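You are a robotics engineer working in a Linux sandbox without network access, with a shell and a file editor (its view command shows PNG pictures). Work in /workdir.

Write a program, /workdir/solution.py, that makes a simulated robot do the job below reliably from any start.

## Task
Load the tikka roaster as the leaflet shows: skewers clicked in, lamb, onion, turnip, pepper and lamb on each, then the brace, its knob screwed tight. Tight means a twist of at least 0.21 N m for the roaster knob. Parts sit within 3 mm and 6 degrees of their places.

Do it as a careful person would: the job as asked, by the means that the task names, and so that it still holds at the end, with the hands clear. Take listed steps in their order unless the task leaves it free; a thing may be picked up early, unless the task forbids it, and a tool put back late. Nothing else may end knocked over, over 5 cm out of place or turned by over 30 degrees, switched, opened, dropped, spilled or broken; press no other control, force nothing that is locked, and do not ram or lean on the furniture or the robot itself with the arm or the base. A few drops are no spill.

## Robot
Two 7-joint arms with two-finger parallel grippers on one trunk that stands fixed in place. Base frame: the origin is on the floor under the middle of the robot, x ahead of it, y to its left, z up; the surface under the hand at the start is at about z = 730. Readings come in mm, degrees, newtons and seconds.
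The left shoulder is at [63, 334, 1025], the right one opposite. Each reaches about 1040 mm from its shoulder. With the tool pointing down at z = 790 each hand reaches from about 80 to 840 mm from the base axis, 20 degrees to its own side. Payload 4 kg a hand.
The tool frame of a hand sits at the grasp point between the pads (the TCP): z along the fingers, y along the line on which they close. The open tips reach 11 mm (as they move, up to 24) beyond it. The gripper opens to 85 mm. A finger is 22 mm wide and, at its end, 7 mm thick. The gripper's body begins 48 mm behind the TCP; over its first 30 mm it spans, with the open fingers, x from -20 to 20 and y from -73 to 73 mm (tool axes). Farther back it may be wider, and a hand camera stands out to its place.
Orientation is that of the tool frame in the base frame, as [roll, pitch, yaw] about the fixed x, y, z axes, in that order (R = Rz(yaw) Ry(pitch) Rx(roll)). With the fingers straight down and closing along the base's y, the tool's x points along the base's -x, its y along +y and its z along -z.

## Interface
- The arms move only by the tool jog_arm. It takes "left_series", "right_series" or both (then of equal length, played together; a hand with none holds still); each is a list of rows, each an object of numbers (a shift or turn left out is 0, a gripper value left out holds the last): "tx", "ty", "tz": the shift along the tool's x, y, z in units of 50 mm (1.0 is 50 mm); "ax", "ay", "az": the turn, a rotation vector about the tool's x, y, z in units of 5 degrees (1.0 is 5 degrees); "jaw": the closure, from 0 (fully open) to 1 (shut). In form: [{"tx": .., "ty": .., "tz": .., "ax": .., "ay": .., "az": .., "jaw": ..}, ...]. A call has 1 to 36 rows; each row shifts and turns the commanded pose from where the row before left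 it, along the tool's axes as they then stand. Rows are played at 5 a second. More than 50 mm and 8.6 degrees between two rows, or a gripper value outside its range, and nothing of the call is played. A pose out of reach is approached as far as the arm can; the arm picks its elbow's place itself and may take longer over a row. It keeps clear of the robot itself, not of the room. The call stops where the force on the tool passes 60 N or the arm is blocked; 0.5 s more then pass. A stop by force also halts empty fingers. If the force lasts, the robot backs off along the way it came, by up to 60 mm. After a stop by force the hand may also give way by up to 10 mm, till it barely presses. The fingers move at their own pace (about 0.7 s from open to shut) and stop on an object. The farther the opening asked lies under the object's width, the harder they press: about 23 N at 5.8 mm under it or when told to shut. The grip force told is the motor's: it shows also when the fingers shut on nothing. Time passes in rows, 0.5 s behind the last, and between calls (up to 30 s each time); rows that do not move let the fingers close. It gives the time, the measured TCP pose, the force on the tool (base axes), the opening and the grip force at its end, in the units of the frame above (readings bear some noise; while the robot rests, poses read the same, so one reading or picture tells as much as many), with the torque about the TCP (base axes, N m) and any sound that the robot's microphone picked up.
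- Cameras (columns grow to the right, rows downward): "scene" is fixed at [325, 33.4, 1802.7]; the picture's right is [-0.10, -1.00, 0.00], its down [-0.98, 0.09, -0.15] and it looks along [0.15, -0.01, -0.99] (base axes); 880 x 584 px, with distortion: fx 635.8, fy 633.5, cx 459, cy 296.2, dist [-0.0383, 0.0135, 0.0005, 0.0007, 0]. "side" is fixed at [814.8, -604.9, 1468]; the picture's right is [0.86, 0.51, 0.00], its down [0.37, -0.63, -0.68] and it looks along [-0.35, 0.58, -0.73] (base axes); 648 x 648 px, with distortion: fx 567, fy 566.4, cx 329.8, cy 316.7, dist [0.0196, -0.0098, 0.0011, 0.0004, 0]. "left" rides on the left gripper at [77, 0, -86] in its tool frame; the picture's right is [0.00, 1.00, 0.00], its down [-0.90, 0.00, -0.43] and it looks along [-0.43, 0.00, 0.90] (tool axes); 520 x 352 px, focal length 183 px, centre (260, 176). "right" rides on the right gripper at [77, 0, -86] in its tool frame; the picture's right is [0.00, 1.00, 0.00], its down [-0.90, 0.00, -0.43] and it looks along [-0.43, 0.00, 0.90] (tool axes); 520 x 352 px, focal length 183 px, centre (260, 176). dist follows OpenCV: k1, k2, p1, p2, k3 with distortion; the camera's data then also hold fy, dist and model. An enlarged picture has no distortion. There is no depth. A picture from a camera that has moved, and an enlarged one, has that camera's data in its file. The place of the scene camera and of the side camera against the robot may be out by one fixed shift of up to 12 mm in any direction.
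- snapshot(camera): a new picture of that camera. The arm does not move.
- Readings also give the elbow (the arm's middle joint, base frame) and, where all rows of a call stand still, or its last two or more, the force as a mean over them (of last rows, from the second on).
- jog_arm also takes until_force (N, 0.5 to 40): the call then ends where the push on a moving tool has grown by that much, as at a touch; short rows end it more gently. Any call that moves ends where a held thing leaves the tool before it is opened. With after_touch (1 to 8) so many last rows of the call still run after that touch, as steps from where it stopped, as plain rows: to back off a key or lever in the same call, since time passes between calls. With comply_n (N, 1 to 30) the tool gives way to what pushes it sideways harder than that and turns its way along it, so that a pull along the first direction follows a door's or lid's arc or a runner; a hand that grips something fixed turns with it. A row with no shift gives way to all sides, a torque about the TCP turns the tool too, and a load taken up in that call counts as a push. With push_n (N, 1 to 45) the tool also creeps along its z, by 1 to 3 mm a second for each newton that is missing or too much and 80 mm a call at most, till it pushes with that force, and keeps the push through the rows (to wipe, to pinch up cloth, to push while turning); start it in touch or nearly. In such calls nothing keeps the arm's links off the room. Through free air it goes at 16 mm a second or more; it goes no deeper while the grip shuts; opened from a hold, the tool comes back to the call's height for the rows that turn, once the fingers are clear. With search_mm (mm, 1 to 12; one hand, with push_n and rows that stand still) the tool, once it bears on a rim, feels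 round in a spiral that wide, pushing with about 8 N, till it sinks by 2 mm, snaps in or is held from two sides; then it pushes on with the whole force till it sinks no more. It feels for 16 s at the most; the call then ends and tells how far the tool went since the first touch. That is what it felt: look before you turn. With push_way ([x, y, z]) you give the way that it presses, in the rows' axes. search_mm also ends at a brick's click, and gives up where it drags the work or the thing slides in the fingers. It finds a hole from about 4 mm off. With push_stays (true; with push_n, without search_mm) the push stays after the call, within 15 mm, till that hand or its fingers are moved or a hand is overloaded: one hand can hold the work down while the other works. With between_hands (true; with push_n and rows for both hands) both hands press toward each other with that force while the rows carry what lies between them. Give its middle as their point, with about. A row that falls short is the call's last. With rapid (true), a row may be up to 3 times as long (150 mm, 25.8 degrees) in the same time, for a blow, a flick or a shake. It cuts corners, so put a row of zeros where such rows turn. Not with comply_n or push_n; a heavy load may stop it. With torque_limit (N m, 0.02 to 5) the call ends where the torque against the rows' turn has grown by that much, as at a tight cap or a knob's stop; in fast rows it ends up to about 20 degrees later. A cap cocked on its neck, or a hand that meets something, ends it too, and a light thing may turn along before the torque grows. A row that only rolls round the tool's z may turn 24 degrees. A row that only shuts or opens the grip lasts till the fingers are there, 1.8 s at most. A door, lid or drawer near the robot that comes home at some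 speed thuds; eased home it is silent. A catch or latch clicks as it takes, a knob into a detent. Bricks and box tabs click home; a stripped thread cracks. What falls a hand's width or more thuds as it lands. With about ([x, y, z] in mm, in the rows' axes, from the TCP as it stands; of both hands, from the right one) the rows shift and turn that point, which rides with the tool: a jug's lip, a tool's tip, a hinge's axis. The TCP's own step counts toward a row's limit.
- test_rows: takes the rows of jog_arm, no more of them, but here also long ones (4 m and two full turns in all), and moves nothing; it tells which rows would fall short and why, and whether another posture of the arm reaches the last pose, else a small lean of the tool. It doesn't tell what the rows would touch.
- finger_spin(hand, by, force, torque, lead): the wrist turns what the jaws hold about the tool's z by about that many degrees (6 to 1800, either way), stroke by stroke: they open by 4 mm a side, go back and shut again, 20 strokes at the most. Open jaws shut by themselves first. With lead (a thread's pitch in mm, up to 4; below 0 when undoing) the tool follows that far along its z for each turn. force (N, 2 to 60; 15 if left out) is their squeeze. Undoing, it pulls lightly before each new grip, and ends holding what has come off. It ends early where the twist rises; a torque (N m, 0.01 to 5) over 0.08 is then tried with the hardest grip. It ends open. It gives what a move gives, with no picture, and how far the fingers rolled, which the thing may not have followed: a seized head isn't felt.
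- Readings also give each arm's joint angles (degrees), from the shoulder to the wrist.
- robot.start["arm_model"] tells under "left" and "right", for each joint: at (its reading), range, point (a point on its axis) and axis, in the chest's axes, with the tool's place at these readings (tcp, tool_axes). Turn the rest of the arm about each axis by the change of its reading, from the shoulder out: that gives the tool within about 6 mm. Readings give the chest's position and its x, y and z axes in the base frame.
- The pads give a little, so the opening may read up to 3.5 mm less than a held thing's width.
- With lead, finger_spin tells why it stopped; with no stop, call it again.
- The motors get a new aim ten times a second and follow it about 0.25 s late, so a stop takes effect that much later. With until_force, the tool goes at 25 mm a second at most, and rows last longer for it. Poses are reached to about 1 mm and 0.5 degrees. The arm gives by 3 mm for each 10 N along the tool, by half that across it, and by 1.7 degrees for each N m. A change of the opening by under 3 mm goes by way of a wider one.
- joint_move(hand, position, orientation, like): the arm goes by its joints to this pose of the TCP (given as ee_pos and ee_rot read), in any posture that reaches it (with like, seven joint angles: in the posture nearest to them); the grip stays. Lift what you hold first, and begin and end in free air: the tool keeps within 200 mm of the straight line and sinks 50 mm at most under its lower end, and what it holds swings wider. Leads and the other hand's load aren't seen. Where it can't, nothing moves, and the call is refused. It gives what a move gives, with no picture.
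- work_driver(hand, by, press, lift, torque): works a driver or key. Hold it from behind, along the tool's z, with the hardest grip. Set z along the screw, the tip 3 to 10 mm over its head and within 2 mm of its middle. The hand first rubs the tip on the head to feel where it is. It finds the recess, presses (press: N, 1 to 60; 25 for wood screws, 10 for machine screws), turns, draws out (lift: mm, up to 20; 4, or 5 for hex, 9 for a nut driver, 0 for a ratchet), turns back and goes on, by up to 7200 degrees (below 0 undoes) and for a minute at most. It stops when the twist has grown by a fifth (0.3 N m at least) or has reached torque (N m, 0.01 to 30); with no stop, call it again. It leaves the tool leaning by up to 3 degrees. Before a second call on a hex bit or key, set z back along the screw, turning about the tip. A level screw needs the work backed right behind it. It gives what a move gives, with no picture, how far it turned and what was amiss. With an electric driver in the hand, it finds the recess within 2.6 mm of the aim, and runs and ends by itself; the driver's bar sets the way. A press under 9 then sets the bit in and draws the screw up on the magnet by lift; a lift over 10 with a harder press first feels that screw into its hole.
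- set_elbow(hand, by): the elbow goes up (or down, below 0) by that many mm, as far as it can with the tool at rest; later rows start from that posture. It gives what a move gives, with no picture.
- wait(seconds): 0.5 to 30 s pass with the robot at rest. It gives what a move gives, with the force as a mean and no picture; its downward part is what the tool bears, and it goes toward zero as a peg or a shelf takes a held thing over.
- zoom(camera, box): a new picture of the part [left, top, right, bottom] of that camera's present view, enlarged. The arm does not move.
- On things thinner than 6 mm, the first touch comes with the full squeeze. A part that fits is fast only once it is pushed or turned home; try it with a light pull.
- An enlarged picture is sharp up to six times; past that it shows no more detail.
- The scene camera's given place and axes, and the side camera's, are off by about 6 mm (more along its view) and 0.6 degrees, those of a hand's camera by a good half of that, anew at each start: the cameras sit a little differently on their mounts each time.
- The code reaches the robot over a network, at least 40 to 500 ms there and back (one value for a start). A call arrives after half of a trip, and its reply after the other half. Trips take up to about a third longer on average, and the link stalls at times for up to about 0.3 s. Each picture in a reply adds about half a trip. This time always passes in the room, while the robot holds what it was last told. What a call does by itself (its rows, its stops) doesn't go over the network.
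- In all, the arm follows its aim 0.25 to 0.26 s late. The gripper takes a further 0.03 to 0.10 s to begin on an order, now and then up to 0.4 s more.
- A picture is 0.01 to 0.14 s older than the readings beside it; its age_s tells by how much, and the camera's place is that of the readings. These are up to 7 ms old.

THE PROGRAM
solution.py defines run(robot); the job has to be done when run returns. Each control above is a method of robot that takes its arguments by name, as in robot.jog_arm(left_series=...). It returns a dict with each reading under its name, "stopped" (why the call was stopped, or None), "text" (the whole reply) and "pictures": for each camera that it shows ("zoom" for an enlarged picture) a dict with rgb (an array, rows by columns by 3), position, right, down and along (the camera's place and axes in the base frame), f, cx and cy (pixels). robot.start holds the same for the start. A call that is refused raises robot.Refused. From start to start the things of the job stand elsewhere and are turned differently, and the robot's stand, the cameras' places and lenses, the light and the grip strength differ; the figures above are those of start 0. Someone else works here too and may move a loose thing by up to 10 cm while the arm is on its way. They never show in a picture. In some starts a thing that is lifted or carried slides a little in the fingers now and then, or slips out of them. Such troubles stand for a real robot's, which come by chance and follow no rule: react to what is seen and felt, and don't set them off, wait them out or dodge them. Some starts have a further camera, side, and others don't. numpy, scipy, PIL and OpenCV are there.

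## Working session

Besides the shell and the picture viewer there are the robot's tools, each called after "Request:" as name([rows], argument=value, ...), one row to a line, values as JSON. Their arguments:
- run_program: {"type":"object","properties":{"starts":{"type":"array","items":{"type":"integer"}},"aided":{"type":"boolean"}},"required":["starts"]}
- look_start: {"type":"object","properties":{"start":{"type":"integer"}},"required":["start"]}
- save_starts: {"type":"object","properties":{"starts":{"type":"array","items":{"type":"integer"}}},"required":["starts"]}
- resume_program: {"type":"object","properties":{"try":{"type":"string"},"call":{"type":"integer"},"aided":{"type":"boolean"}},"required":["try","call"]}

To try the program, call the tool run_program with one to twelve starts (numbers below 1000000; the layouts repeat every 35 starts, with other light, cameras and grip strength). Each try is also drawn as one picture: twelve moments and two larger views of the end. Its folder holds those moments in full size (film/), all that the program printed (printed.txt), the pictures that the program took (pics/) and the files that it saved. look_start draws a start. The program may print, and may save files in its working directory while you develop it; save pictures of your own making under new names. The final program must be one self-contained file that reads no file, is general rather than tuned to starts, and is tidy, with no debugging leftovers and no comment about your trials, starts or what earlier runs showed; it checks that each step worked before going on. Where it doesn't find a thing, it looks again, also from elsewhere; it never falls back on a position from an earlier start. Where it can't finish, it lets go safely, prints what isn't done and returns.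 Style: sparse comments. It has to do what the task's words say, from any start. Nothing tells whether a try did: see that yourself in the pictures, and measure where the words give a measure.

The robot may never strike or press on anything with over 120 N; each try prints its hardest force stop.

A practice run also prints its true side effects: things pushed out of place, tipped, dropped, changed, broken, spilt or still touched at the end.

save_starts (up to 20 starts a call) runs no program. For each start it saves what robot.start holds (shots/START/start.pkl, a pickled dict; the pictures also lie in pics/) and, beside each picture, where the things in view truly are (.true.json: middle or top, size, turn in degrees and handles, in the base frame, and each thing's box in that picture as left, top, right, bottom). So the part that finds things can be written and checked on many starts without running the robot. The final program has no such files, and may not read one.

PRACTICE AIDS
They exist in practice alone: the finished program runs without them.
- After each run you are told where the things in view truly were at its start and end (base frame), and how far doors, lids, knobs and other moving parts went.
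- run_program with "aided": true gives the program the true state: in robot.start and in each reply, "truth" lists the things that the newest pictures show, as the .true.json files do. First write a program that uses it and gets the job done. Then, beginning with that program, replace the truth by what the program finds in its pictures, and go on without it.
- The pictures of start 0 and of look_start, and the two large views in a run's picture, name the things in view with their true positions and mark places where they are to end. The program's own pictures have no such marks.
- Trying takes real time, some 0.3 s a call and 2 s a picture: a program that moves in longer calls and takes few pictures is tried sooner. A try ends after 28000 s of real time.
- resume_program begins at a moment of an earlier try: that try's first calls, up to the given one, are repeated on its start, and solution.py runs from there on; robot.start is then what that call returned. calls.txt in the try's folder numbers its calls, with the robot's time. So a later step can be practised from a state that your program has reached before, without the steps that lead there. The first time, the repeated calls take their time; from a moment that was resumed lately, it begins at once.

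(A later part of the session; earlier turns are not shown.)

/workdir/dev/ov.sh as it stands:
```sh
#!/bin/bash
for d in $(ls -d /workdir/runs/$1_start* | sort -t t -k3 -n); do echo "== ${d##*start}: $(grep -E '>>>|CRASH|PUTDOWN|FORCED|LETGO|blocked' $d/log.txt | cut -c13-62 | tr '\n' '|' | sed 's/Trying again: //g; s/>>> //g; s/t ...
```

Request:
run_program(starts=[37,39,41,42,45,48,50,54,58,60,62,64], aided=true)

```text
start 37: the program ran to its end; ended at 1335 s after 716 calls; force stops 0; side effects: none; picture: runs/027_start37/film.png
truly, at the start (base frame, mm): roaster base middle [570.0, 130.0, 815.0], turned -90.0 degrees; pierced lamb piece middle [508.0, 361.0, 752.0], turned 12.0 degrees; pierced lamb piece middle [341.0, 316.0, 743.0], turned -135.0 degrees; pierced lamb piece middle [709.0, 482.0, 743.0], turned 148.0 degrees; pierced onion piece middle [716.0, 99.0, 738.0], turned 45.0 degrees; pierced onion piece middle [620.0, -244.0, 738.0], turned 40.0 degrees; pierced onion piece middle [515.0, -76.0, 747.0], turned 74.0 degrees; pierced turnip piece middle [675.0, -116.0, 747.0], turned 49.0 degrees; pierced turnip piece middle [721.0, 8.0, 740.0], turned -154.0 degrees; pierced turnip piece middle [538.0, -246.0, 740.0], turned 85.0 degrees; pierced pepper piece middle [351.0, 19.0, 737.0], turned 174.0 degrees; pierced pepper piece middle [404.0, 148.0, 737.0], turned -159.0 degrees; pierced pepper piece middle [386.0, -245.0, 737.0], turned 52.0 degrees; pierced lamb piece middle [529.0, 279.0, 752.0], turned 72.0 degrees; pierced lamb piece middle [423.0, 388.0, 743.0], turned 66.0 degrees; pierced lamb piece middle [602.0, 340.0, 752.0], turned -115.0 degrees
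truly, at the end (base frame, mm): roaster base middle [570.0, 130.0, 815.0], turned -90.0 degrees; pierced lamb piece middle [514.0, 130.0, 777.0], turned -57.0 degrees; pierced lamb piece middle [599.0, 179.0, 855.0], turned -104.0 degrees; pierced lamb piece middle [597.0, 81.0, 777.0], turned 137.0 degrees; pierced onion piece middle [598.0, 178.0, 798.0], turned 62.0 degrees; pierced onion piece middle [598.0, 82.0, 798.0], turned 135.0 degrees; pierced onion piece middle [515.0, 130.0, 798.0], turned 120.0 degrees; pierced turnip piece middle [598.0, 83.0, 816.0], turned 135.0 degrees; pierced turnip piece middle [514.0, 131.0, 816.0], turned -150.0 degrees; pierced turnip piece middle [597.0, 178.0, 816.0], turned 132.0 degrees; pierced pepper piece middle [598.0, 178.0, 834.0], turned -122.0 degrees; pierced pepper piece middle [598.0, 82.0, 834.0], turned -133.0 degrees; pierced pepper piece middle [514.0, 129.0, 834.0], turned -163.0 degrees; pierced lamb piece middle [597.0, 178.0, 777.0], turned 36.0 degrees; pierced lamb piece middle [597.0, 81.0, 855.0], turned 76.0 degrees; pierced lamb piece middle [513.0, 131.0, 855.0], turned -131.0 degrees

start 39: the program ran to its end; ended at 1592 s after 929 calls; force stops 0; side effects: none; picture: runs/027_start39/film.png
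truly, at the start (base frame, mm): roaster base middle [566.0, 83.0, 815.0], turned -86.0 degrees; pierced lamb piece middle [354.0, 294.0, 743.0], turned -149.0 degrees; pierced lamb piece middle [725.0, 175.0, 743.0], turned 109.0 degrees; pierced lamb piece middle [851.0, 301.0, 743.0], turned -11.0 degrees; pierced onion piece middle [815.0, -291.0, 738.0], turned -68.0 degrees; pierced onion piece middle [710.0, -41.0, 738.0], turned -117.0 degrees; pierced onion piece middle [402.0, -164.0, 738.0], turned -142.0 degrees; pierced turnip piece middle [486.0, -307.0, 745.0], turned 158.0 degrees; pierced turnip piece middle [706.0, 49.0, 740.0], turned 31.0 degrees; pierced turnip piece middle [395.0, 80.0, 740.0], turned 136.0 degrees; pierced pepper piece middle [369.0, -234.0, 737.0], turned 121.0 degrees; pierced pepper piece middle [504.0, -187.0, 746.0], turned -89.0 degrees; pierced pepper piece middle [505.0, -119.0, 746.0], turned -12.0 degrees; pierced lamb piece middle [327.0, 211.0, 743.0], turned 109.0 degrees; pierced lamb piece middle [488.0, 432.0, 743.0], turned 173.0 degrees; pierced lamb piece middle [728.0, 399.0, 743.0], turned 6.0 degrees
truly, at the end (base frame, mm): roaster base middle [566.0, 83.0, 815.0], turned -86.0 degrees; pierced lamb piece middle [591.0, 134.0, 855.0], turned 140.0 degrees; pierced lamb piece middle [512.0, 79.0, 855.0], turned 110.0 degrees; pierced lamb piece middle [591.0, 135.0, 777.0], turned -72.0 degrees; pierced onion piece middle [599.0, 37.0, 798.0], turned -27.0 degrees; pierced onion piece middle [590.0, 133.0, 798.0], turned -115.0 degrees; pierced onion piece middle [511.0, 78.0, 798.0], turned 170.0 degrees; pierced turnip piece middle [509.0, 79.0, 816.0], turned -74.0 degrees; pierced turnip piece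 middle [599.0, 37.0, 816.0], turned 63.0 degrees; pierced turnip piece middle [590.0, 134.0, 816.0], turned 82.0 degrees; pierced pepper piece middle [598.0, 38.0, 834.0], turned 93.0 degrees; pierced pepper piece middle [590.0, 133.0, 834.0], turned -99.0 degrees; pierced pepper piece middle [511.0, 79.0, 834.0], turned -16.0 degrees; pierced lamb piece middle [598.0, 37.0, 855.0], turned 68.0 degrees; pierced lamb piece middle [512.0, 80.0, 777.0], turned 125.0 degrees; pierced lamb piece middle [598.0, 38.0, 777.0], turned 49.0 degrees

start 41: the program ran to its end; ended at 1978 s after 1178 calls; force stops 0; side effects: none; picture: runs/027_start41/film.png
truly, at the start (base frame, mm): roaster base middle [563.0, 77.0, 815.0], turned -88.0 degrees; pierced lamb piece middle [404.0, 297.0, 743.0], turned -122.0 degrees; pierced lamb piece middle [647.0, 331.0, 743.0], turned 120.0 degrees; pierced lamb piece middle [503.0, 257.0, 752.0], turned -53.0 degrees; pierced onion piece middle [410.0, 5.0, 738.0], turned -14.0 degrees; pierced onion piece middle [334.0, -50.0, 738.0], turned 24.0 degrees; pierced onion piece middle [807.0, -265.0, 738.0], turned 46.0 degrees; pierced turnip piece middle [581.0, -235.0, 749.0], turned -162.0 degrees; pierced turnip piece middle [566.0, -151.0, 749.0], turned 117.0 degrees; pierced turnip piece middle [639.0, 269.0, 745.0], turned -59.0 degrees; pierced pepper piece middle [502.0, -213.0, 746.0], turned 174.0 degrees; pierced pepper piece middle [368.0, -185.0, 737.0], turned -59.0 degrees; pierced pepper piece middle [405.0, 180.0, 737.0], turned 46.0 degrees; pierced lamb piece middle [496.0, 426.0, 752.0], turned -176.0 degrees; pierced lamb piece middle [566.0, 270.0, 752.0], turned -166.0 degrees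; pierced lamb piece middle [658.0, 420.0, 743.0], turned -131.0 degrees
truly, at the end (base frame, mm): roaster base middle [563.0, 77.0, 815.0], turned -88.0 degrees; pierced lamb piece middle [593.0, 29.0, 855.0], turned -106.0 degrees; pierced lamb piece middle [589.0, 125.0, 777.0], turned 18.0 degrees; pierced lamb piece middle [589.0, 126.0, 855.0], turned -45.0 degrees; pierced onion piece middle [506.0, 75.0, 798.0], turned -27.0 degrees; pierced onion piece middle [589.0, 126.0, 798.0], turned -11.0 degrees; pierced onion piece middle [592.0, 29.0, 798.0], turned 78.0 degrees; pierced turnip piece middle [588.0, 126.0, 816.0], turned -58.0 degrees; pierced turnip piece middle [506.0, 74.0, 816.0], turned -176.0 degrees; pierced turnip piece middle [593.0, 29.0, 816.0], turned -73.0 degrees; pierced pepper piece middle [588.0, 127.0, 834.0], turned 157.0 degrees; pierced pepper piece middle [594.0, 29.0, 834.0], turned -90.0 degrees; pierced pepper piece middle [506.0, 75.0, 834.0], turned -16.0 degrees; pierced lamb piece middle [592.0, 30.0, 777.0], turned 138.0 degrees; pierced lamb piece middle [506.0, 75.0, 855.0], turned 136.0 degrees; pierced lamb piece middle [506.0, 74.0, 777.0], turned -161.0 degrees

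start 42: the program ran to its end; ended at 1558 s after 809 calls; force stops 0; side effects: none; picture: runs/027_start42/film.png
truly, at the start (base frame, mm): roaster base middle [570.0, 80.0, 815.0], turned -90.0 degrees; pierced lamb piece middle [738.0, 124.0, 743.0], turned -163.0 degrees; pierced lamb piece middle [572.0, 218.0, 752.0], turned -1.0 degrees; pierced lamb piece middle [654.0, 439.0, 743.0], turned -156.0 degrees; pierced onion piece middle [428.0, -246.0, 738.0], turned -84.0 degrees; pierced onion piece middle [537.0, -295.0, 738.0], turned 12.0 degrees; pierced onion piece middle [573.0, -213.0, 747.0], turned -28.0 degrees; pierced turnip piece middle [341.0, 72.0, 740.0], turned 7.0 degrees; pierced turnip piece middle [683.0, -293.0, 740.0], turned -85.0 degrees; pierced turnip piece middle [557.0, -91.0, 749.0], turned 166.0 degrees; pierced pepper piece middle [431.0, -56.0, 737.0], turned 111.0 degrees; pierced pepper piece middle [769.0, -285.0, 737.0], turned 15.0 degrees; pierced pepper piece middle [708.0, 64.0, 737.0], turned 13.0 degrees; pierced lamb piece middle [385.0, 259.0, 743.0], turned -53.0 degrees; pierced lamb piece middle [595.0, 281.0, 752.0], turned 76.0 degrees; pierced lamb piece middle [309.0, 272.0, 743.0], turned -164.0 degrees
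truly, at the end (base frame, mm): roaster base middle [570.0, 80.0, 815.0], turned -90.0 degrees; pierced lamb piece middle [598.0, 31.0, 777.0], turned -162.0 degrees; pierced lamb piece middle [600.0, 128.0, 777.0], turned 1.0 degrees; pierced lamb piece middle [514.0, 81.0, 777.0], turned 104.0 degrees; pierced onion piece middle [597.0, 128.0, 798.0], turned -75.0 degrees; pierced onion piece middle [514.0, 79.0, 798.0], turned 14.0 degrees; pierced onion piece middle [599.0, 32.0, 798.0], turned 46.0 degrees; pierced turnip piece middle [599.0, 31.0, 816.0], turned -14.0 degrees; pierced turnip piece middle [598.0, 129.0, 816.0], turned -47.0 degrees; pierced turnip piece middle [515.0, 81.0, 816.0], turned 147.0 degrees; pierced pepper piece middle [598.0, 31.0, 834.0], turned 75.0 degrees; pierced pepper piece middle [597.0, 129.0, 834.0], turned 56.0 degrees; pierced pepper piece middle [515.0, 80.0, 834.0], turned 24.0 degrees; pierced lamb piece middle [598.0, 129.0, 855.0], turned -121.0 degrees; pierced lamb piece middle [598.0, 31.0, 855.0], turned 61.0 degrees; pierced lamb piece middle [514.0, 80.0, 855.0], turned 135.0 degrees

start 45: the program ran to its end; ended at 1941 s after 1206 calls; force stops 0; side effects: none; picture: runs/027_start45/film.png
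truly, at the start (base frame, mm): roaster base middle [579.0, 131.0, 815.0], turned -89.0 degrees; pierced lamb piece middle [895.0, 315.0, 743.0], turned 138.0 degrees; pierced lamb piece middle [397.0, 318.0, 743.0], turned 87.0 degrees; pierced lamb piece middle [487.0, 325.0, 752.0], turned 163.0 degrees; pierced onion piece middle [367.0, -39.0, 738.0], turned -38.0 degrees; pierced onion piece middle [859.0, -217.0, 738.0], turned -121.0 degrees; pierced onion piece middle [492.0, -69.0, 747.0], turned -144.0 degrees; pierced turnip piece middle [632.0, -154.0, 749.0], turned -141.0 degrees; pierced turnip piece middle [740.0, -219.0, 740.0], turned 115.0 degrees; pierced turnip piece middle [713.0, 129.0, 740.0], turned -75.0 degrees; pierced pepper piece middle [302.0, -69.0, 737.0], turned -176.0 degrees; pierced pepper piece middle [387.0, 115.0, 737.0], turned -44.0 degrees; pierced pepper piece middle [731.0, 67.0, 737.0], turned 10.0 degrees; pierced lamb piece middle [644.0, 316.0, 743.0], turned 142.0 degrees; pierced lamb piece middle [677.0, 485.0, 743.0], turned -78.0 degrees; pierced lamb piece middle [636.0, 416.0, 743.0], turned -42.0 degrees
truly, at the end (base frame, mm): roaster base middle [579.0, 131.0, 815.0], turned -89.0 degrees; pierced lamb piece middle [524.0, 130.0, 855.0], turned -149.0 degrees; pierced lamb piece middle [608.0, 82.0, 855.0], turned 62.0 degrees; pierced lamb piece middle [606.0, 181.0, 777.0], turned 117.0 degrees; pierced onion piece middle [605.0, 179.0, 798.0], turned -103.0 degrees; pierced onion piece middle [607.0, 82.0, 798.0], turned -74.0 degrees; pierced onion piece middle [523.0, 129.0, 798.0], turned 166.0 degrees; pierced turnip piece middle [524.0, 129.0, 816.0], turned -117.0 degrees; pierced turnip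 piece middle [608.0, 82.0, 816.0], turned 151.0 degrees; pierced turnip piece middle [607.0, 179.0, 816.0], turned -46.0 degrees; pierced pepper piece middle [607.0, 84.0, 834.0], turned 92.0 degrees; pierced pepper piece middle [522.0, 130.0, 834.0], turned -64.0 degrees; pierced pepper piece middle [606.0, 180.0, 834.0], turned 45.0 degrees; pierced lamb piece middle [607.0, 179.0, 855.0], turned 121.0 degrees; pierced lamb piece middle [524.0, 129.0, 777.0], turned -149.0 degrees; pierced lamb piece middle [607.0, 83.0, 777.0], turned -57.0 degrees

start 48: the program ran to its end; ended at 1718 s after 854 calls; force stops 0; side effects: none; picture: runs/027_start48/film.png
truly, at the start (base frame, mm): roaster base middle [570.0, 80.0, 815.0], turned -90.0 degrees; pierced lamb piece middle [817.0, 340.0, 743.0], turned -140.0 degrees; pierced lamb piece middle [705.0, 425.0, 743.0], turned 14.0 degrees; pierced lamb piece middle [530.0, 272.0, 752.0], turned -85.0 degrees; pierced onion piece middle [335.0, 5.0, 738.0], turned -132.0 degrees; pierced onion piece middle [514.0, -152.0, 747.0], turned 95.0 degrees; pierced onion piece middle [561.0, -301.0, 738.0], turned 117.0 degrees; pierced turnip piece middle [708.0, 77.0, 740.0], turned 127.0 degrees; pierced turnip piece middle [536.0, -54.0, 749.0], turned -147.0 degrees; pierced turnip piece middle [727.0, 141.0, 740.0], turned 0.0 degrees; pierced pepper piece middle [374.0, -134.0, 737.0], turned -129.0 degrees; pierced pepper piece middle [718.0, 15.0, 737.0], turned -25.0 degrees; pierced pepper piece middle [401.0, 177.0, 737.0], turned -13.0 degrees; pierced lamb piece middle [377.0, 423.0, 743.0], turned 109.0 degrees; pierced lamb piece middle [519.0, 330.0, 752.0], turned -26.0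 degrees; pierced lamb piece middle [442.0, 438.0, 743.0], turned -104.0 degrees
truly, at the end (base frame, mm): roaster base middle [570.0, 80.0, 815.0], turned -90.0 degrees; pierced lamb piece middle [598.0, 130.0, 777.0], turned 107.0 degrees; pierced lamb piece middle [597.0, 129.0, 855.0], turned -58.0 degrees; pierced lamb piece middle [597.0, 32.0, 855.0], turned -119.0 degrees; pierced onion piece middle [513.0, 80.0, 798.0], turned 165.0 degrees; pierced onion piece middle [599.0, 128.0, 798.0], turned 106.0 degrees; pierced onion piece middle [599.0, 33.0, 798.0], turned 169.0 degrees; pierced turnip piece middle [599.0, 130.0, 816.0], turned 148.0 degrees; pierced turnip piece middle [514.0, 80.0, 816.0], turned -137.0 degrees; pierced turnip piece middle [598.0, 32.0, 816.0], turned -42.0 degrees; pierced pepper piece middle [514.0, 80.0, 834.0], turned 151.0 degrees; pierced pepper piece middle [597.0, 129.0, 834.0], turned -17.0 degrees; pierced pepper piece middle [597.0, 32.0, 834.0], turned -31.0 degrees; pierced lamb piece middle [513.0, 81.0, 777.0], turned 20.0 degrees; pierced lamb piece middle [514.0, 80.0, 855.0], turned -63.0 degrees; pierced lamb piece middle [598.0, 32.0, 777.0], turned -134.0 degrees

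start 50: the program ran to its end; ended at 1673 s after 927 calls; force stops 0; side effects: none; picture: runs/027_start50/film.png
truly, at the start (base frame, mm): roaster base middle [570.0, 80.0, 815.0], turned -90.0 degrees; pierced lamb piece middle [384.0, -16.0, 743.0], turned -130.0 degrees; pierced lamb piece middle [610.0, 351.0, 752.0], turned 101.0 degrees; pierced lamb piece middle [411.0, 177.0, 743.0], turned 1.0 degrees; pierced onion piece middle [711.0, -276.0, 738.0], turned 69.0 degrees; pierced onion piece middle [533.0, -84.0, 747.0], turned -68.0 degrees; pierced onion piece middle [639.0, 216.0, 747.0], turned -144.0 degrees; pierced turnip piece middle [574.0, -252.0, 749.0], turned -119.0 degrees; pierced turnip piece middle [776.0, -266.0, 740.0], turned 0.0 degrees; pierced turnip piece middle [437.0, -80.0, 745.0], turned 98.0 degrees; pierced pepper piece middle [278.0, -31.0, 737.0], turned -33.0 degrees; pierced pepper piece middle [361.0, -288.0, 737.0], turned 114.0 degrees; pierced pepper piece middle [392.0, 65.0, 737.0], turned 108.0 degrees; pierced lamb piece middle [592.0, 450.0, 743.0], turned -142.0 degrees; pierced lamb piece middle [723.0, 12.0, 743.0], turned -78.0 degrees; pierced lamb piece middle [413.0, 380.0, 743.0], turned 31.0 degrees
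truly, at the end (base frame, mm): roaster base middle [570.0, 80.0, 815.0], turned -90.0 degrees; pierced lamb piece middle [513.0, 81.0, 855.0], turned -170.0 degrees; pierced lamb piece middle [597.0, 30.0, 777.0], turned 46.0 degrees; pierced lamb piece middle [597.0, 31.0, 855.0], turned -30.0 degrees; pierced onion piece middle [513.0, 80.0, 798.0], turned 106.0 degrees; pierced onion piece middle [599.0, 31.0, 798.0], turned -45.0 degrees; pierced onion piece middle [597.0, 129.0, 798.0], turned -164.0 degrees; pierced turnip piece middle [513.0, 81.0, 816.0], turned -119.0 degrees; pierced turnip piece middle [597.0, 128.0, 816.0], turned 79.0 degrees; pierced turnip piece middle [597.0, 31.0, 816.0], turned -168.0 degrees; pierced pepper piece middle [514.0, 81.0, 834.0], turned -123.0 degrees; pierced pepper piece middle [597.0, 32.0, 834.0], turned 105.0 degrees; pierced pepper piece middle [598.0, 128.0, 834.0], turned 77.0 degrees; pierced lamb piece middle [598.0, 128.0, 777.0], turned 46.0 degrees; pierced lamb piece middle [598.0, 129.0, 855.0], turned -42.0 degrees; pierced lamb piece middle [514.0, 80.0, 777.0], turned -87.0 degrees

start 54: the program ran to its end; ended at 1579 s after 967 calls; force stops 0; side effects: none; picture: runs/027_start54/film.png
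truly, at the start (base frame, mm): roaster base middle [553.0, 72.0, 815.0], turned -180.0 degrees; pierced lamb piece middle [314.0, 174.0, 743.0], turned -103.0 degrees; pierced lamb piece middle [658.0, 325.0, 743.0], turned -91.0 degrees; pierced lamb piece middle [635.0, 441.0, 743.0], turned -47.0 degrees; pierced onion piece middle [528.0, -236.0, 747.0], turned 88.0 degrees; pierced onion piece middle [709.0, -285.0, 738.0], turned 2.0 degrees; pierced onion piece middle [360.0, 112.0, 738.0], turned 162.0 degrees; pierced turnip piece middle [613.0, -269.0, 746.0], turned -28.0 degrees; pierced turnip piece middle [848.0, -264.0, 740.0], turned 42.0 degrees; pierced turnip piece middle [718.0, 164.0, 740.0], turned -66.0 degrees; pierced pepper piece middle [401.0, -147.0, 737.0], turned 172.0 degrees; pierced pepper piece middle [374.0, -252.0, 737.0], turned 31.0 degrees; pierced pepper piece middle [548.0, -303.0, 737.0], turned 134.0 degrees; pierced lamb piece middle [547.0, 438.0, 743.0], turned 160.0 degrees; pierced lamb piece middle [771.0, 432.0, 743.0], turned 45.0 degrees; pierced lamb piece middle [623.0, 223.0, 752.0], turned -23.0 degrees
truly, at the end (base frame, mm): roaster base middle [553.0, 72.0, 815.0], turned -180.0 degrees; pierced lamb piece middle [554.0, 127.0, 855.0], turned -29.0 degrees; pierced lamb piece middle [602.0, 43.0, 855.0], turned -162.0 degrees; pierced lamb piece middle [602.0, 44.0, 777.0], turned -82.0 degrees; pierced onion piece middle [505.0, 44.0, 798.0], turned 91.0 degrees; pierced onion piece middle [601.0, 43.0, 798.0], turned 15.0 degrees; pierced onion piece middle [554.0, 128.0, 798.0], turned 103.0 degrees; pierced turnip piece middle [504.0, 44.0, 816.0], turned -19.0 degrees; pierced turnip piece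 middle [601.0, 45.0, 816.0], turned 90.0 degrees; pierced turnip piece middle [553.0, 129.0, 816.0], turned -15.0 degrees; pierced pepper piece middle [504.0, 43.0, 834.0], turned 161.0 degrees; pierced pepper piece middle [601.0, 44.0, 834.0], turned -3.0 degrees; pierced pepper piece middle [553.0, 129.0, 834.0], turned 165.0 degrees; pierced lamb piece middle [504.0, 44.0, 777.0], turned 122.0 degrees; pierced lamb piece middle [554.0, 128.0, 777.0], turned -77.0 degrees; pierced lamb piece middle [505.0, 44.0, 855.0], turned -28.0 degrees

start 58: the program ran to its end; ended at 1356 s after 692 calls; force stops 0; side effects: none; picture: runs/027_start58/film.png
truly, at the start (base frame, mm): roaster base middle [570.0, 75.0, 815.0], turned -93.0 degrees; pierced lamb piece middle [396.0, 334.0, 743.0], turned -89.0 degrees; pierced lamb piece middle [550.0, 361.0, 752.0], turned -178.0 degrees; pierced lamb piece middle [872.0, 295.0, 743.0], turned -43.0 degrees; pierced onion piece middle [769.0, -260.0, 738.0], turned 73.0 degrees; pierced onion piece middle [658.0, -213.0, 747.0], turned 65.0 degrees; pierced onion piece middle [402.0, 39.0, 738.0], turned 5.0 degrees; pierced turnip piece middle [415.0, 155.0, 740.0], turned 150.0 degrees; pierced turnip piece middle [537.0, -112.0, 749.0], turned 36.0 degrees; pierced turnip piece middle [729.0, 55.0, 740.0], turned -137.0 degrees; pierced pepper piece middle [523.0, -299.0, 737.0], turned -41.0 degrees; pierced pepper piece middle [284.0, -178.0, 737.0], turned -38.0 degrees; pierced pepper piece middle [401.0, -50.0, 737.0], turned 94.0 degrees; pierced lamb piece middle [708.0, -9.0, 743.0], turned 171.0 degrees; pierced lamb piece middle [640.0, 383.0, 747.0], turned -176.0 degrees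; pierced lamb piece middle [386.0, 99.0, 743.0], turned -76.0 degrees
truly, at the end (base frame, mm): roaster base middle [570.0, 75.0, 815.0], turned -93.0 degrees; pierced lamb piece middle [600.0, 122.0, 855.0], turned -153.0 degrees; pierced lamb piece middle [597.0, 26.0, 777.0], turned 95.0 degrees; pierced lamb piece middle [513.0, 78.0, 777.0], turned -91.0 degrees; pierced onion piece middle [514.0, 79.0, 798.0], turned 103.0 degrees; pierced onion piece middle [595.0, 26.0, 798.0], turned 133.0 degrees; pierced onion piece middle [600.0, 122.0, 798.0], turned -15.0 degrees; pierced turnip piece middle [600.0, 122.0, 816.0], turned 132.0 degrees; pierced turnip piece middle [515.0, 78.0, 816.0], turned 83.0 degrees; pierced turnip piece middle [595.0, 25.0, 816.0], turned -121.0 degrees; pierced pepper piece middle [596.0, 25.0, 834.0], turned -21.0 degrees; pierced pepper piece middle [600.0, 121.0, 834.0], turned -107.0 degrees; pierced pepper piece middle [514.0, 78.0, 834.0], turned 72.0 degrees; pierced lamb piece middle [595.0, 25.0, 855.0], turned -166.0 degrees; pierced lamb piece middle [600.0, 123.0, 777.0], turned 100.0 degrees; pierced lamb piece middle [513.0, 77.0, 855.0], turned -76.0 degrees

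start 60: the program ran to its end; ended at 1985 s after 1145 calls; force stops 0; side effects: none; picture: runs/027_start60/film.png
truly, at the start (base frame, mm): roaster base middle [569.0, 80.0, 815.0], turned -87.0 degrees; pierced lamb piece middle [536.0, 392.0, 752.0], turned -26.0 degrees; pierced lamb piece middle [431.0, 287.0, 752.0], turned -31.0 degrees; pierced lamb piece middle [368.0, 27.0, 743.0], turned 30.0 degrees; pierced onion piece middle [776.0, -271.0, 738.0], turned 66.0 degrees; pierced onion piece middle [497.0, -166.0, 747.0], turned -170.0 degrees; pierced onion piece middle [317.0, -168.0, 738.0], turned -114.0 degrees; pierced turnip piece middle [494.0, -308.0, 740.0], turned -9.0 degrees; pierced turnip piece middle [734.0, 20.0, 740.0], turned -9.0 degrees; pierced turnip piece middle [545.0, -112.0, 749.0], turned -54.0 degrees; pierced pepper piece middle [415.0, 100.0, 737.0], turned -166.0 degrees; pierced pepper piece middle [410.0, -40.0, 737.0], turned 108.0 degrees; pierced pepper piece middle [297.0, -88.0, 737.0], turned -120.0 degrees; pierced lamb piece middle [626.0, 235.0, 743.0], turned -77.0 degrees; pierced lamb piece middle [699.0, 421.0, 743.0], turned -101.0 degrees; pierced lamb piece middle [881.0, 291.0, 743.0], turned -92.0 degrees
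truly, at the end (base frame, mm): roaster base middle [569.0, 79.0, 815.0], turned -87.0 degrees; pierced lamb piece middle [599.0, 31.0, 777.0], turned -41.0 degrees; pierced lamb piece middle [513.0, 78.0, 855.0], turned -43.0 degrees; pierced lamb piece middle [595.0, 128.0, 855.0], turned 79.0 degrees; pierced onion piece middle [514.0, 77.0, 798.0], turned 93.0 degrees; pierced onion piece middle [596.0, 128.0, 798.0], turned -160.0 degrees; pierced onion piece middle [599.0, 32.0, 798.0], turned -162.0 degrees; pierced turnip piece middle [600.0, 33.0, 816.0], turned 20.0 degrees; pierced turnip piece middle [514.0, 77.0, 816.0], turned -14.0 degrees; pierced turnip piece middle [594.0, 128.0, 816.0], turned -101.0 degrees; pierced pepper piece middle [513.0, 77.0, 834.0], turned -176.0 degrees; pierced pepper piece middle [594.0, 130.0, 834.0], turned 77.0 degrees; pierced pepper piece middle [599.0, 33.0, 834.0], turned -178.0 degrees; pierced lamb piece middle [599.0, 32.0, 855.0], turned -88.0 degrees; pierced lamb piece middle [513.0, 76.0, 777.0], turned -162.0 degrees; pierced lamb piece middle [594.0, 130.0, 777.0], turned -149.0 degrees

start 62: the program ran to its end; ended at 1803 s after 1058 calls; force stops 0; side effects: none; picture: runs/027_start62/film.png
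truly, at the start (base frame, mm): roaster base middle [570.0, 80.0, 815.0], turned -90.0 degrees; pierced lamb piece middle [358.0, 279.0, 743.0], turned -174.0 degrees; pierced lamb piece middle [639.0, 341.0, 743.0], turned -4.0 degrees; pierced lamb piece middle [512.0, 438.0, 743.0], turned 178.0 degrees; pierced onion piece middle [637.0, -164.0, 747.0], turned -151.0 degrees; pierced onion piece middle [730.0, 37.0, 738.0], turned 62.0 degrees; pierced onion piece middle [472.0, -301.0, 738.0], turned -23.0 degrees; pierced turnip piece middle [724.0, -234.0, 740.0], turned 141.0 degrees; pierced turnip piece middle [416.0, -271.0, 740.0], turned 89.0 degrees; pierced turnip piece middle [862.0, -240.0, 740.0], turned 17.0 degrees; pierced pepper piece middle [497.0, -223.0, 746.0], turned 176.0 degrees; pierced pepper piece middle [390.0, 21.0, 737.0], turned -36.0 degrees; pierced pepper piece middle [373.0, 202.0, 737.0], turned 77.0 degrees; pierced lamb piece middle [388.0, 395.0, 743.0], turned 151.0 degrees; pierced lamb piece middle [470.0, 267.0, 752.0], turned 15.0 degrees; pierced lamb piece middle [644.0, 225.0, 747.0], turned 35.0 degrees
truly, at the end (base frame, mm): roaster base middle [570.0, 80.0, 815.0], turned -90.0 degrees; pierced lamb piece middle [514.0, 81.0, 855.0], turned 135.0 degrees; pierced lamb piece middle [598.0, 32.0, 855.0], turned -73.0 degrees; pierced lamb piece middle [513.0, 81.0, 777.0], turned 103.0 degrees; pierced onion piece middle [514.0, 81.0, 798.0], turned -167.0 degrees; pierced onion piece middle [598.0, 31.0, 798.0], turned 34.0 degrees; pierced onion piece middle [598.0, 130.0, 798.0], turned -15.0 degrees; pierced turnip piece middle [514.0, 80.0, 816.0], turned 161.0 degrees; pierced turnip piece middle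 [598.0, 128.0, 816.0], turned 77.0 degrees; pierced turnip piece middle [598.0, 31.0, 816.0], turned 70.0 degrees; pierced pepper piece middle [597.0, 31.0, 834.0], turned -180.0 degrees; pierced pepper piece middle [597.0, 129.0, 834.0], turned -47.0 degrees; pierced pepper piece middle [514.0, 81.0, 834.0], turned 58.0 degrees; pierced lamb piece middle [598.0, 129.0, 777.0], turned -75.0 degrees; pierced lamb piece middle [598.0, 129.0, 855.0], turned 15.0 degrees; pierced lamb piece middle [598.0, 33.0, 777.0], turned -146.0 degrees

start 64: the program ran to its end; ended at 1710 s after 830 calls; force stops 0; side effects: none; picture: runs/027_start64/film.png
truly, at the start (base frame, mm): roaster base middle [566.0, 75.0, 815.0], turned -89.0 degrees; pierced lamb piece middle [565.0, 357.0, 752.0], turned 11.0 degrees; pierced lamb piece middle [508.0, 293.0, 752.0], turned -166.0 degrees; pierced lamb piece middle [848.0, 332.0, 743.0], turned 155.0 degrees; pierced onion piece middle [387.0, -280.0, 738.0], turned 91.0 degrees; pierced onion piece middle [346.0, -59.0, 738.0], turned -141.0 degrees; pierced onion piece middle [709.0, 42.0, 738.0], turned -84.0 degrees; pierced turnip piece middle [516.0, -58.0, 749.0], turned -106.0 degrees; pierced turnip piece middle [422.0, -22.0, 740.0], turned 0.0 degrees; pierced turnip piece middle [412.0, -74.0, 740.0], turned 1.0 degrees; pierced pepper piece middle [755.0, -269.0, 737.0], turned 102.0 degrees; pierced pepper piece middle [558.0, -293.0, 737.0], turned -47.0 degrees; pierced pepper piece middle [359.0, 62.0, 737.0], turned -96.0 degrees; pierced lamb piece middle [416.0, 339.0, 743.0], turned 23.0 degrees; pierced lamb piece middle [722.0, 429.0, 743.0], turned 34.0 degrees; pierced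 lamb piece middle [363.0, 187.0, 743.0], turned 158.0 degrees
truly, at the end (base frame, mm): roaster base middle [566.0, 75.0, 815.0], turned -89.0 degrees; pierced lamb piece middle [594.0, 124.0, 855.0], turned -53.0 degrees; pierced lamb piece middle [511.0, 75.0, 777.0], turned 107.0 degrees; pierced lamb piece middle [594.0, 123.0, 777.0], turned 106.0 degrees; pierced onion piece middle [595.0, 28.0, 798.0], turned 90.0 degrees; pierced onion piece middle [510.0, 74.0, 798.0], turned 166.0 degrees; pierced onion piece middle [593.0, 124.0, 798.0], turned -43.0 degrees; pierced turnip piece middle [510.0, 75.0, 816.0], turned -116.0 degrees; pierced turnip piece middle [593.0, 125.0, 816.0], turned -14.0 degrees; pierced turnip piece middle [595.0, 28.0, 816.0], turned -19.0 degrees; pierced pepper piece middle [593.0, 124.0, 834.0], turned 134.0 degrees; pierced pepper piece middle [596.0, 28.0, 834.0], turned -61.0 degrees; pierced pepper piece middle [510.0, 75.0, 834.0], turned -115.0 degrees; pierced lamb piece middle [596.0, 28.0, 777.0], turned -47.0 degrees; pierced lamb piece middle [510.0, 74.0, 855.0], turned 6.0 degrees; pierced lamb piece middle [594.0, 27.0, 855.0], turned 137.0 degrees
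```

```bash
cd /workdir; dev/ov.sh 027 700
```

```text
== 37: DROP brace [729.7 355.8 963.9]|brace lost|DROP knob [570.1 131.1 925.8]|knob lost|The roaster is loaded and its knob is tight.|
== 39: DROP brace [567. 84.1 936.1]|brace lost|DROP knob [409.7 167.1 958.6]|knob lost|fingers missed knob.|The knob didn't go in|fingers missed knob.|knob isn't where it was seen|there is no safe grip on kno|there is no safe grip on kno|knob isn't where it was seen|there is no safe grip on kno|there is no safe grip on kno|there is no safe grip on kno|there is no safe grip on kno|Stopped: next knob couldn't be fitted.|Not done: knob|
== 41: turnip isn't where it was se|turnip isn't where it was se|PUTDOWN turnip|DROP brace [546. 75.8 962.8]|brace lost|DROP knob [417. 201.2 959.5]|knob lost|knob isn't where it was seen|knob isn't where it was seen|knob isn't where it was seen|knob isn't where it was seen|knob isn't where it was seen|Stopped: no knob was found.|Not done: knob|
== 42: DROP brace [572.4 -50.6 969.7]|brace lost|DROP knob [689.8 218.7 961.6]|knob lost|fingers missed knob.|The knob didn't go in|The roaster is loaded and its knob is tight.|
== 45: DROP brace [732.3 376.1 963.5]|brace lost|The brace didn't go in|DROP knob [561.8 135.9 942. ]|knob lost|fingers missed knob.|knob isn't where it was seen|there is no safe grip on kno|there is no safe grip on kno|there is no safe grip on kno|there is no safe grip on kno|there is no safe grip on kno|Stopped: no knob was found.|Not done: knob|
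== 48: DROP brace [556.3 79.4 953.8]|brace lost|The brace didn't go in|DROP knob [323.7 99.4 959.6]|knob lost|fingers missed knob.|PUTDOWN knob|The roaster is loaded and its knob is tight.|
== 50: DROP brace [493.9 25.1 965.1]|brace lost|DROP knob [764.6 313.5 961.9]|knob lost|The knob didn't go in|The knob didn't go in|The knob didn't go in|The knob didn't go in|The knob didn't go in|knob couldn't be fitted from|PUTDOWN knob|The roaster is loaded and its knob is tight.|
== 54: DROP brace [552.1 71.5 933.9]|brace lost|DROP knob [532.5 113.3 959.7]|knob lost|there is no safe grip on kno|there is no safe grip on kno|there is no safe grip on kno|Stopped: no knob was found.|Not done: knob|
== 58: The turnip didn't go in|DROP brace [571.6 75. 936. ]|brace lost|DROP knob [570.7 74.5 929.6]|knob lost|The roaster is loaded and its knob is tight.|
== 60: DROP brace [567.1 80.3 939.3]|brace lost|DROP knob [507.6 20.5 960.4]|knob lost|there is no safe grip on kno|there is no safe grip on kno|there is no safe grip on kno|there is no safe grip on kno|there is no safe grip on kno|there is no safe grip on kno|there is no safe grip on kno|there is no safe grip on kno|Stopped: no knob was found.|Not done: knob|
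== 62: DROP brace [574.1 89.5 954.3]|brace lost|The brace didn't go in|The brace didn't go in|The brace didn't go in|The brace didn't go in|The brace didn't go in|The brace didn't go in|The brace didn't go in|The brace didn't go in|brace couldn't be fitted fro|PUTDOWN brace|The brace didn't go in|DROP knob [570.5 98.7 940.6]|knob lost|fingers missed knob.|PUTDOWN knob|knob lost|PUTDOWN knob|The roaster is loaded and its knob is tight.|
== 64: The onion didn't go in|DROP brace [548.4 75.6 959.2]|brace lost|DROP knob [498.9 82.3 960.9]|knob lost|fingers missed knob.|PUTDOWN knob|The roaster is loaded and its knob is tight.|
```

```bash
cd /workdir; for s in 39 41 45 54 60; do echo "== $s"; t=$(grep "FORCED DROP knob" runs/027_start$s/log.txt | awk '{print $1}'); awk -v t=$t '$1>t' runs/027_start$s/log.txt | grep -vE "swing|route|roaster q|locate knob False.*pic.*x|glide|thud|SURVEY|at grip" | grep -E "found|picking|locate knob True|enter|grasp|stock|follow|FIND" | head -13 | cut -c1-150; done
```

```text
== 39
1172.5  659   grasp knob w 50.5 F 0.0 force [ 0.9  1.  -1. ]
1209.6  687   locate knob True [ 464.  -363.1  745.6] d [-6.  -9.1  1.6] lean 90 [0.59, 0.41]  pic 174
1209.6  687   locate knob True [485.5 195.  749.1] d [-8.5 -1.   5.1] lean 0 [0.82, 0.18]  pic 180
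1209.6  687   locate knob True [491.6 122.9 750.3] d [-10.4  10.3   2.3] lean 92 [0.57, 0.43]  pic 180
1209.6  687 stock kno[ 464 -363]0.4 kno[485 195]0.2 kno[492 123]0.4
1209.6  687   picking knob cost 0.93 l [485.3 195.2 765.4] h-45 t12 open 49 held [-3.1  0.  16. ] skew -0  5.1s
1229.3  693   locate knob True [483.8 195.6 740. ] d [-1.6  0.6 -9.1] lean 0 [0.59, 0.41]  pic 186
1229.3  693   picking knob cost 0.62 l [483.6 195.8 756.4] h-45 t12 open 49 held [-3.1  0.  16.1] skew -0  4.8s
1235.9  696   locate knob True [483.9 195.5 740.1] d [ 0.1 -0.1  0.1] lean 0 [0.6, 0.4]  pic 187
1235.9  696   picking knob cost 0.71 l [483.7 195.6 756.4] h-45 t12 open 49 held [-3.1  0.  16. ] skew 0  5.2s
1247.5  701   grasp knob w 34.6 F 25.9 force [-0.1 -1.  -0.2]
1254.3  705   follow knob 1  d [0. 0. 0.] turn [0. 0. 0.] [0.46]  pic 188
1258.3  709   follow knob 1  d [0. 0. 0.] turn [0. 0. 0.] [0.52]  pic 190
== 41
1373.0  826   locate knob True [340.4 101.8 740.1] d [ 1.3 -1.2 -3.9] lean 0 [0.55, 0.45]  pic 233
1373.0  826   found Knob[340 102 740]0.4 pic 230 15s
1373.0  826   picking knob cost 1.17 l [340.7 101.9 756.4] h-165 t12 open 49 held [-3.1 -0.  16. ] skew 0  1.4s
1409.2  843   found pic 237 39s
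1449.0  867   locate knob True [342.  101.4 741.6] d [ 2.   1.4 -2.4] lean 35 [0.76, 0.24]  pic 249
1449.0  867 stock kno[342 101]0.2
1449.0  867   picking knob cost 2.05 r [338.1 100.3 760.8] h140 t-8 open 49 held [ 0.5 -0.  19.6] skew 0  1.2s
1493.0  888   found pic 256 34s
1531.0  912   locate knob True [342.5 101.3 742. ] d [ 2.5  1.3 -2. ] lean 37 [0.71, 0.29]  pic 268
1531.0  912 stock kno[343 101]0.3
1531.0  912   picking knob cost 4.55 r [342.9  96.  762.4] h149 t30 open 49 held [-7.2  0.  19.7] skew 0  1.6s
1597.2  952   found pic 287 21s
1634.1  975   locate knob True [341.6 101.4 741.9] d [ 1.6  1.4 -2.1] lean 37 [0.82, 0.18]  pic 299
== 45
1187.4  705   grasp knob w 50.3 F 0.0 force [-0.9  0.1 -0.2]
1219.9  733   locate knob True [ 476.6 -301.7  745.5] d [8.6 2.3 1.5] lean 90 [0.6, 0.4]  pic 191
1219.9  733   locate knob True [513.  152.3 753.2] d [  1.5 -11.    5.2] lean 121 [0.44, 0.56]  pic 197
1219.9  733 stock kno[ 477 -302]0.4 kno[513 152]0.6
1219.9  733   picking knob cost 2.51 r [ 477.6 -295.9  756.5] h80 t-38 open 49 held [ 2.1  0.  12.2] skew 0  0.4s
1263.3  762   picking knob cost inf 1.2s
1291.3  786   locate knob True [509.6 168.7 752.9] d [-1.9  2.5  4.9] lean 123 [0.44, 0.56]  pic 224
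1291.3  786 stock
1321.5  809 stock
1356.9  823   locate knob True [509.4 153.8 750.9] d [ -1.1 -10.4   2.9] lean 86 [0.63, 0.37]  pic 243
1356.9  823   found Knob[509 154 751]0.6 pic 240 20s
1356.9  823   picking knob cost 18.59 l [510.6 163.2 766.7] h126 t-49 open 49 held [ 6.6 -0.  17.1] skew 0 RELAY 0.9s
1384.3  844   locate knob True [512.8 152.6 753.1] d [  1.3 -11.6   5.1] lean 126 [0.42, 0.58]  pic 252
== 54
1108.1  663   locate knob True [501.2  85.9 743.8] d [-5.4 -5.4 -4.2] lean 6 [0.53, 0.47]  pic 176
1108.1  663   found Knob[501  86 744]0.5 pic 173 21s
1108.1  663   picking knob cost 12.49 l [494.2  94.5 761.8] h-67 t50 open 40 held [-6.9  0.  19.9] skew 0  4.1s
1133.6  671   locate knob True [508.9  82.7 753.1] d [ 7.7 -3.2  9.3] lean 128 [0.47, 0.53]  pic 179
1133.6  671   picking knob cost inf 1.7s
1133.6  671   picking knob cost inf 0.9s
1173.5  698 stock
1206.1  721 stock
1236.9  735   found pic 204 27s
1267.5  756 stock
1296.2  779   locate knob True [552.1 153.8 753. ] d [11.5  0.5  5. ] lean 109 [0.42, 0.58]  pic 231
1296.2  779 stock kno[552 154]0.6
1296.2  779   picking knob cost 29.21 l [549.1 153.4 767.4] h87 t-25 open 49 held [ 6.6  0.  13.2] skew 0 RELAY 0.9s
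== 60
1209.8  672   locate knob True [527.9  57.3 747.8] d [-7.2  7.2 -0.2] lean 34 [0.63, 0.42]  pic 175
1209.8  672   found Knob[528  57 748]0.4 pic 173 24s
1209.8  672   picking knob cost inf 4.5s
1209.8  672   picking knob cost inf 4.7s
1244.6  694   locate knob True [589.1  -0.4 753.2] d [-4.9 -5.6  5.2] lean 110 [0.41, 0.59]  pic 181
1244.6  694 stock kno[589   0]0.6
1244.6  694   picking knob cost inf 0.3s
1307.9  739   locate knob True [530.2  58.5 744.6] d [-9.8  6.3 -3.4] lean 3 [0.43, 0.57]  pic 209
1307.9  739   locate knob True [622.8 140.7 754.1] d [-9.2  6.6  6.1] lean 110 [0.41, 0.59]  pic 212
1307.9  739 stock kno[530  59]0.6 kno[623 141]0.6
1307.9  739   picking knob cost 29.39 l [620.9 143.8 768.3] h16 t-25 open 49 held [ 6.6  0.  13.1] skew 0 RELAY 0.8s
1340.9  762   locate knob True [529.3  56.5 744.5] d [-2.8  2.3 -3.5] lean 1 [0.42, 0.58]  pic 224
1340.9  762   locate knob True [619.6 140.4 750.2] d [-10.5  11.2   2.2] lean 93 [0.41, 0.59]  pic 224
```

```bash
cd /workdir; ls; wc -l src/*.py; cat build.sh; ls runs | tail -15
```

```text
__pycache__
build.sh
dev
log.txt
pics
runs
shots
solution.py
src
start0
v
   133 src/a_core.py
   324 src/b_shot.py
    85 src/c_things.py
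   540 src/d_parts.py
   262 src/e_scene.py
   165 src/f_arm.py
   236 src/g_plan.py
   523 src/h_job.py
   171 src/x_dev.py
  2439 total
#!/bin/bash
# build.sh [dev [extra python]]
cd /workdir; cat src/[a-w]_*.py > solution.py
if [ "$1" = dev ]; then cat src/x_dev.py >> solution.py; echo "$2" >> solution.py; fi
python -m py_compile solution.py && wc -l solution.py
026_start26
026_start4
026_start7
027_start37
027_start39
027_start41
027_start42
027_start45
027_start48
027_start50
027_start54
027_start58
027_start60
027_start62
027_start64
```

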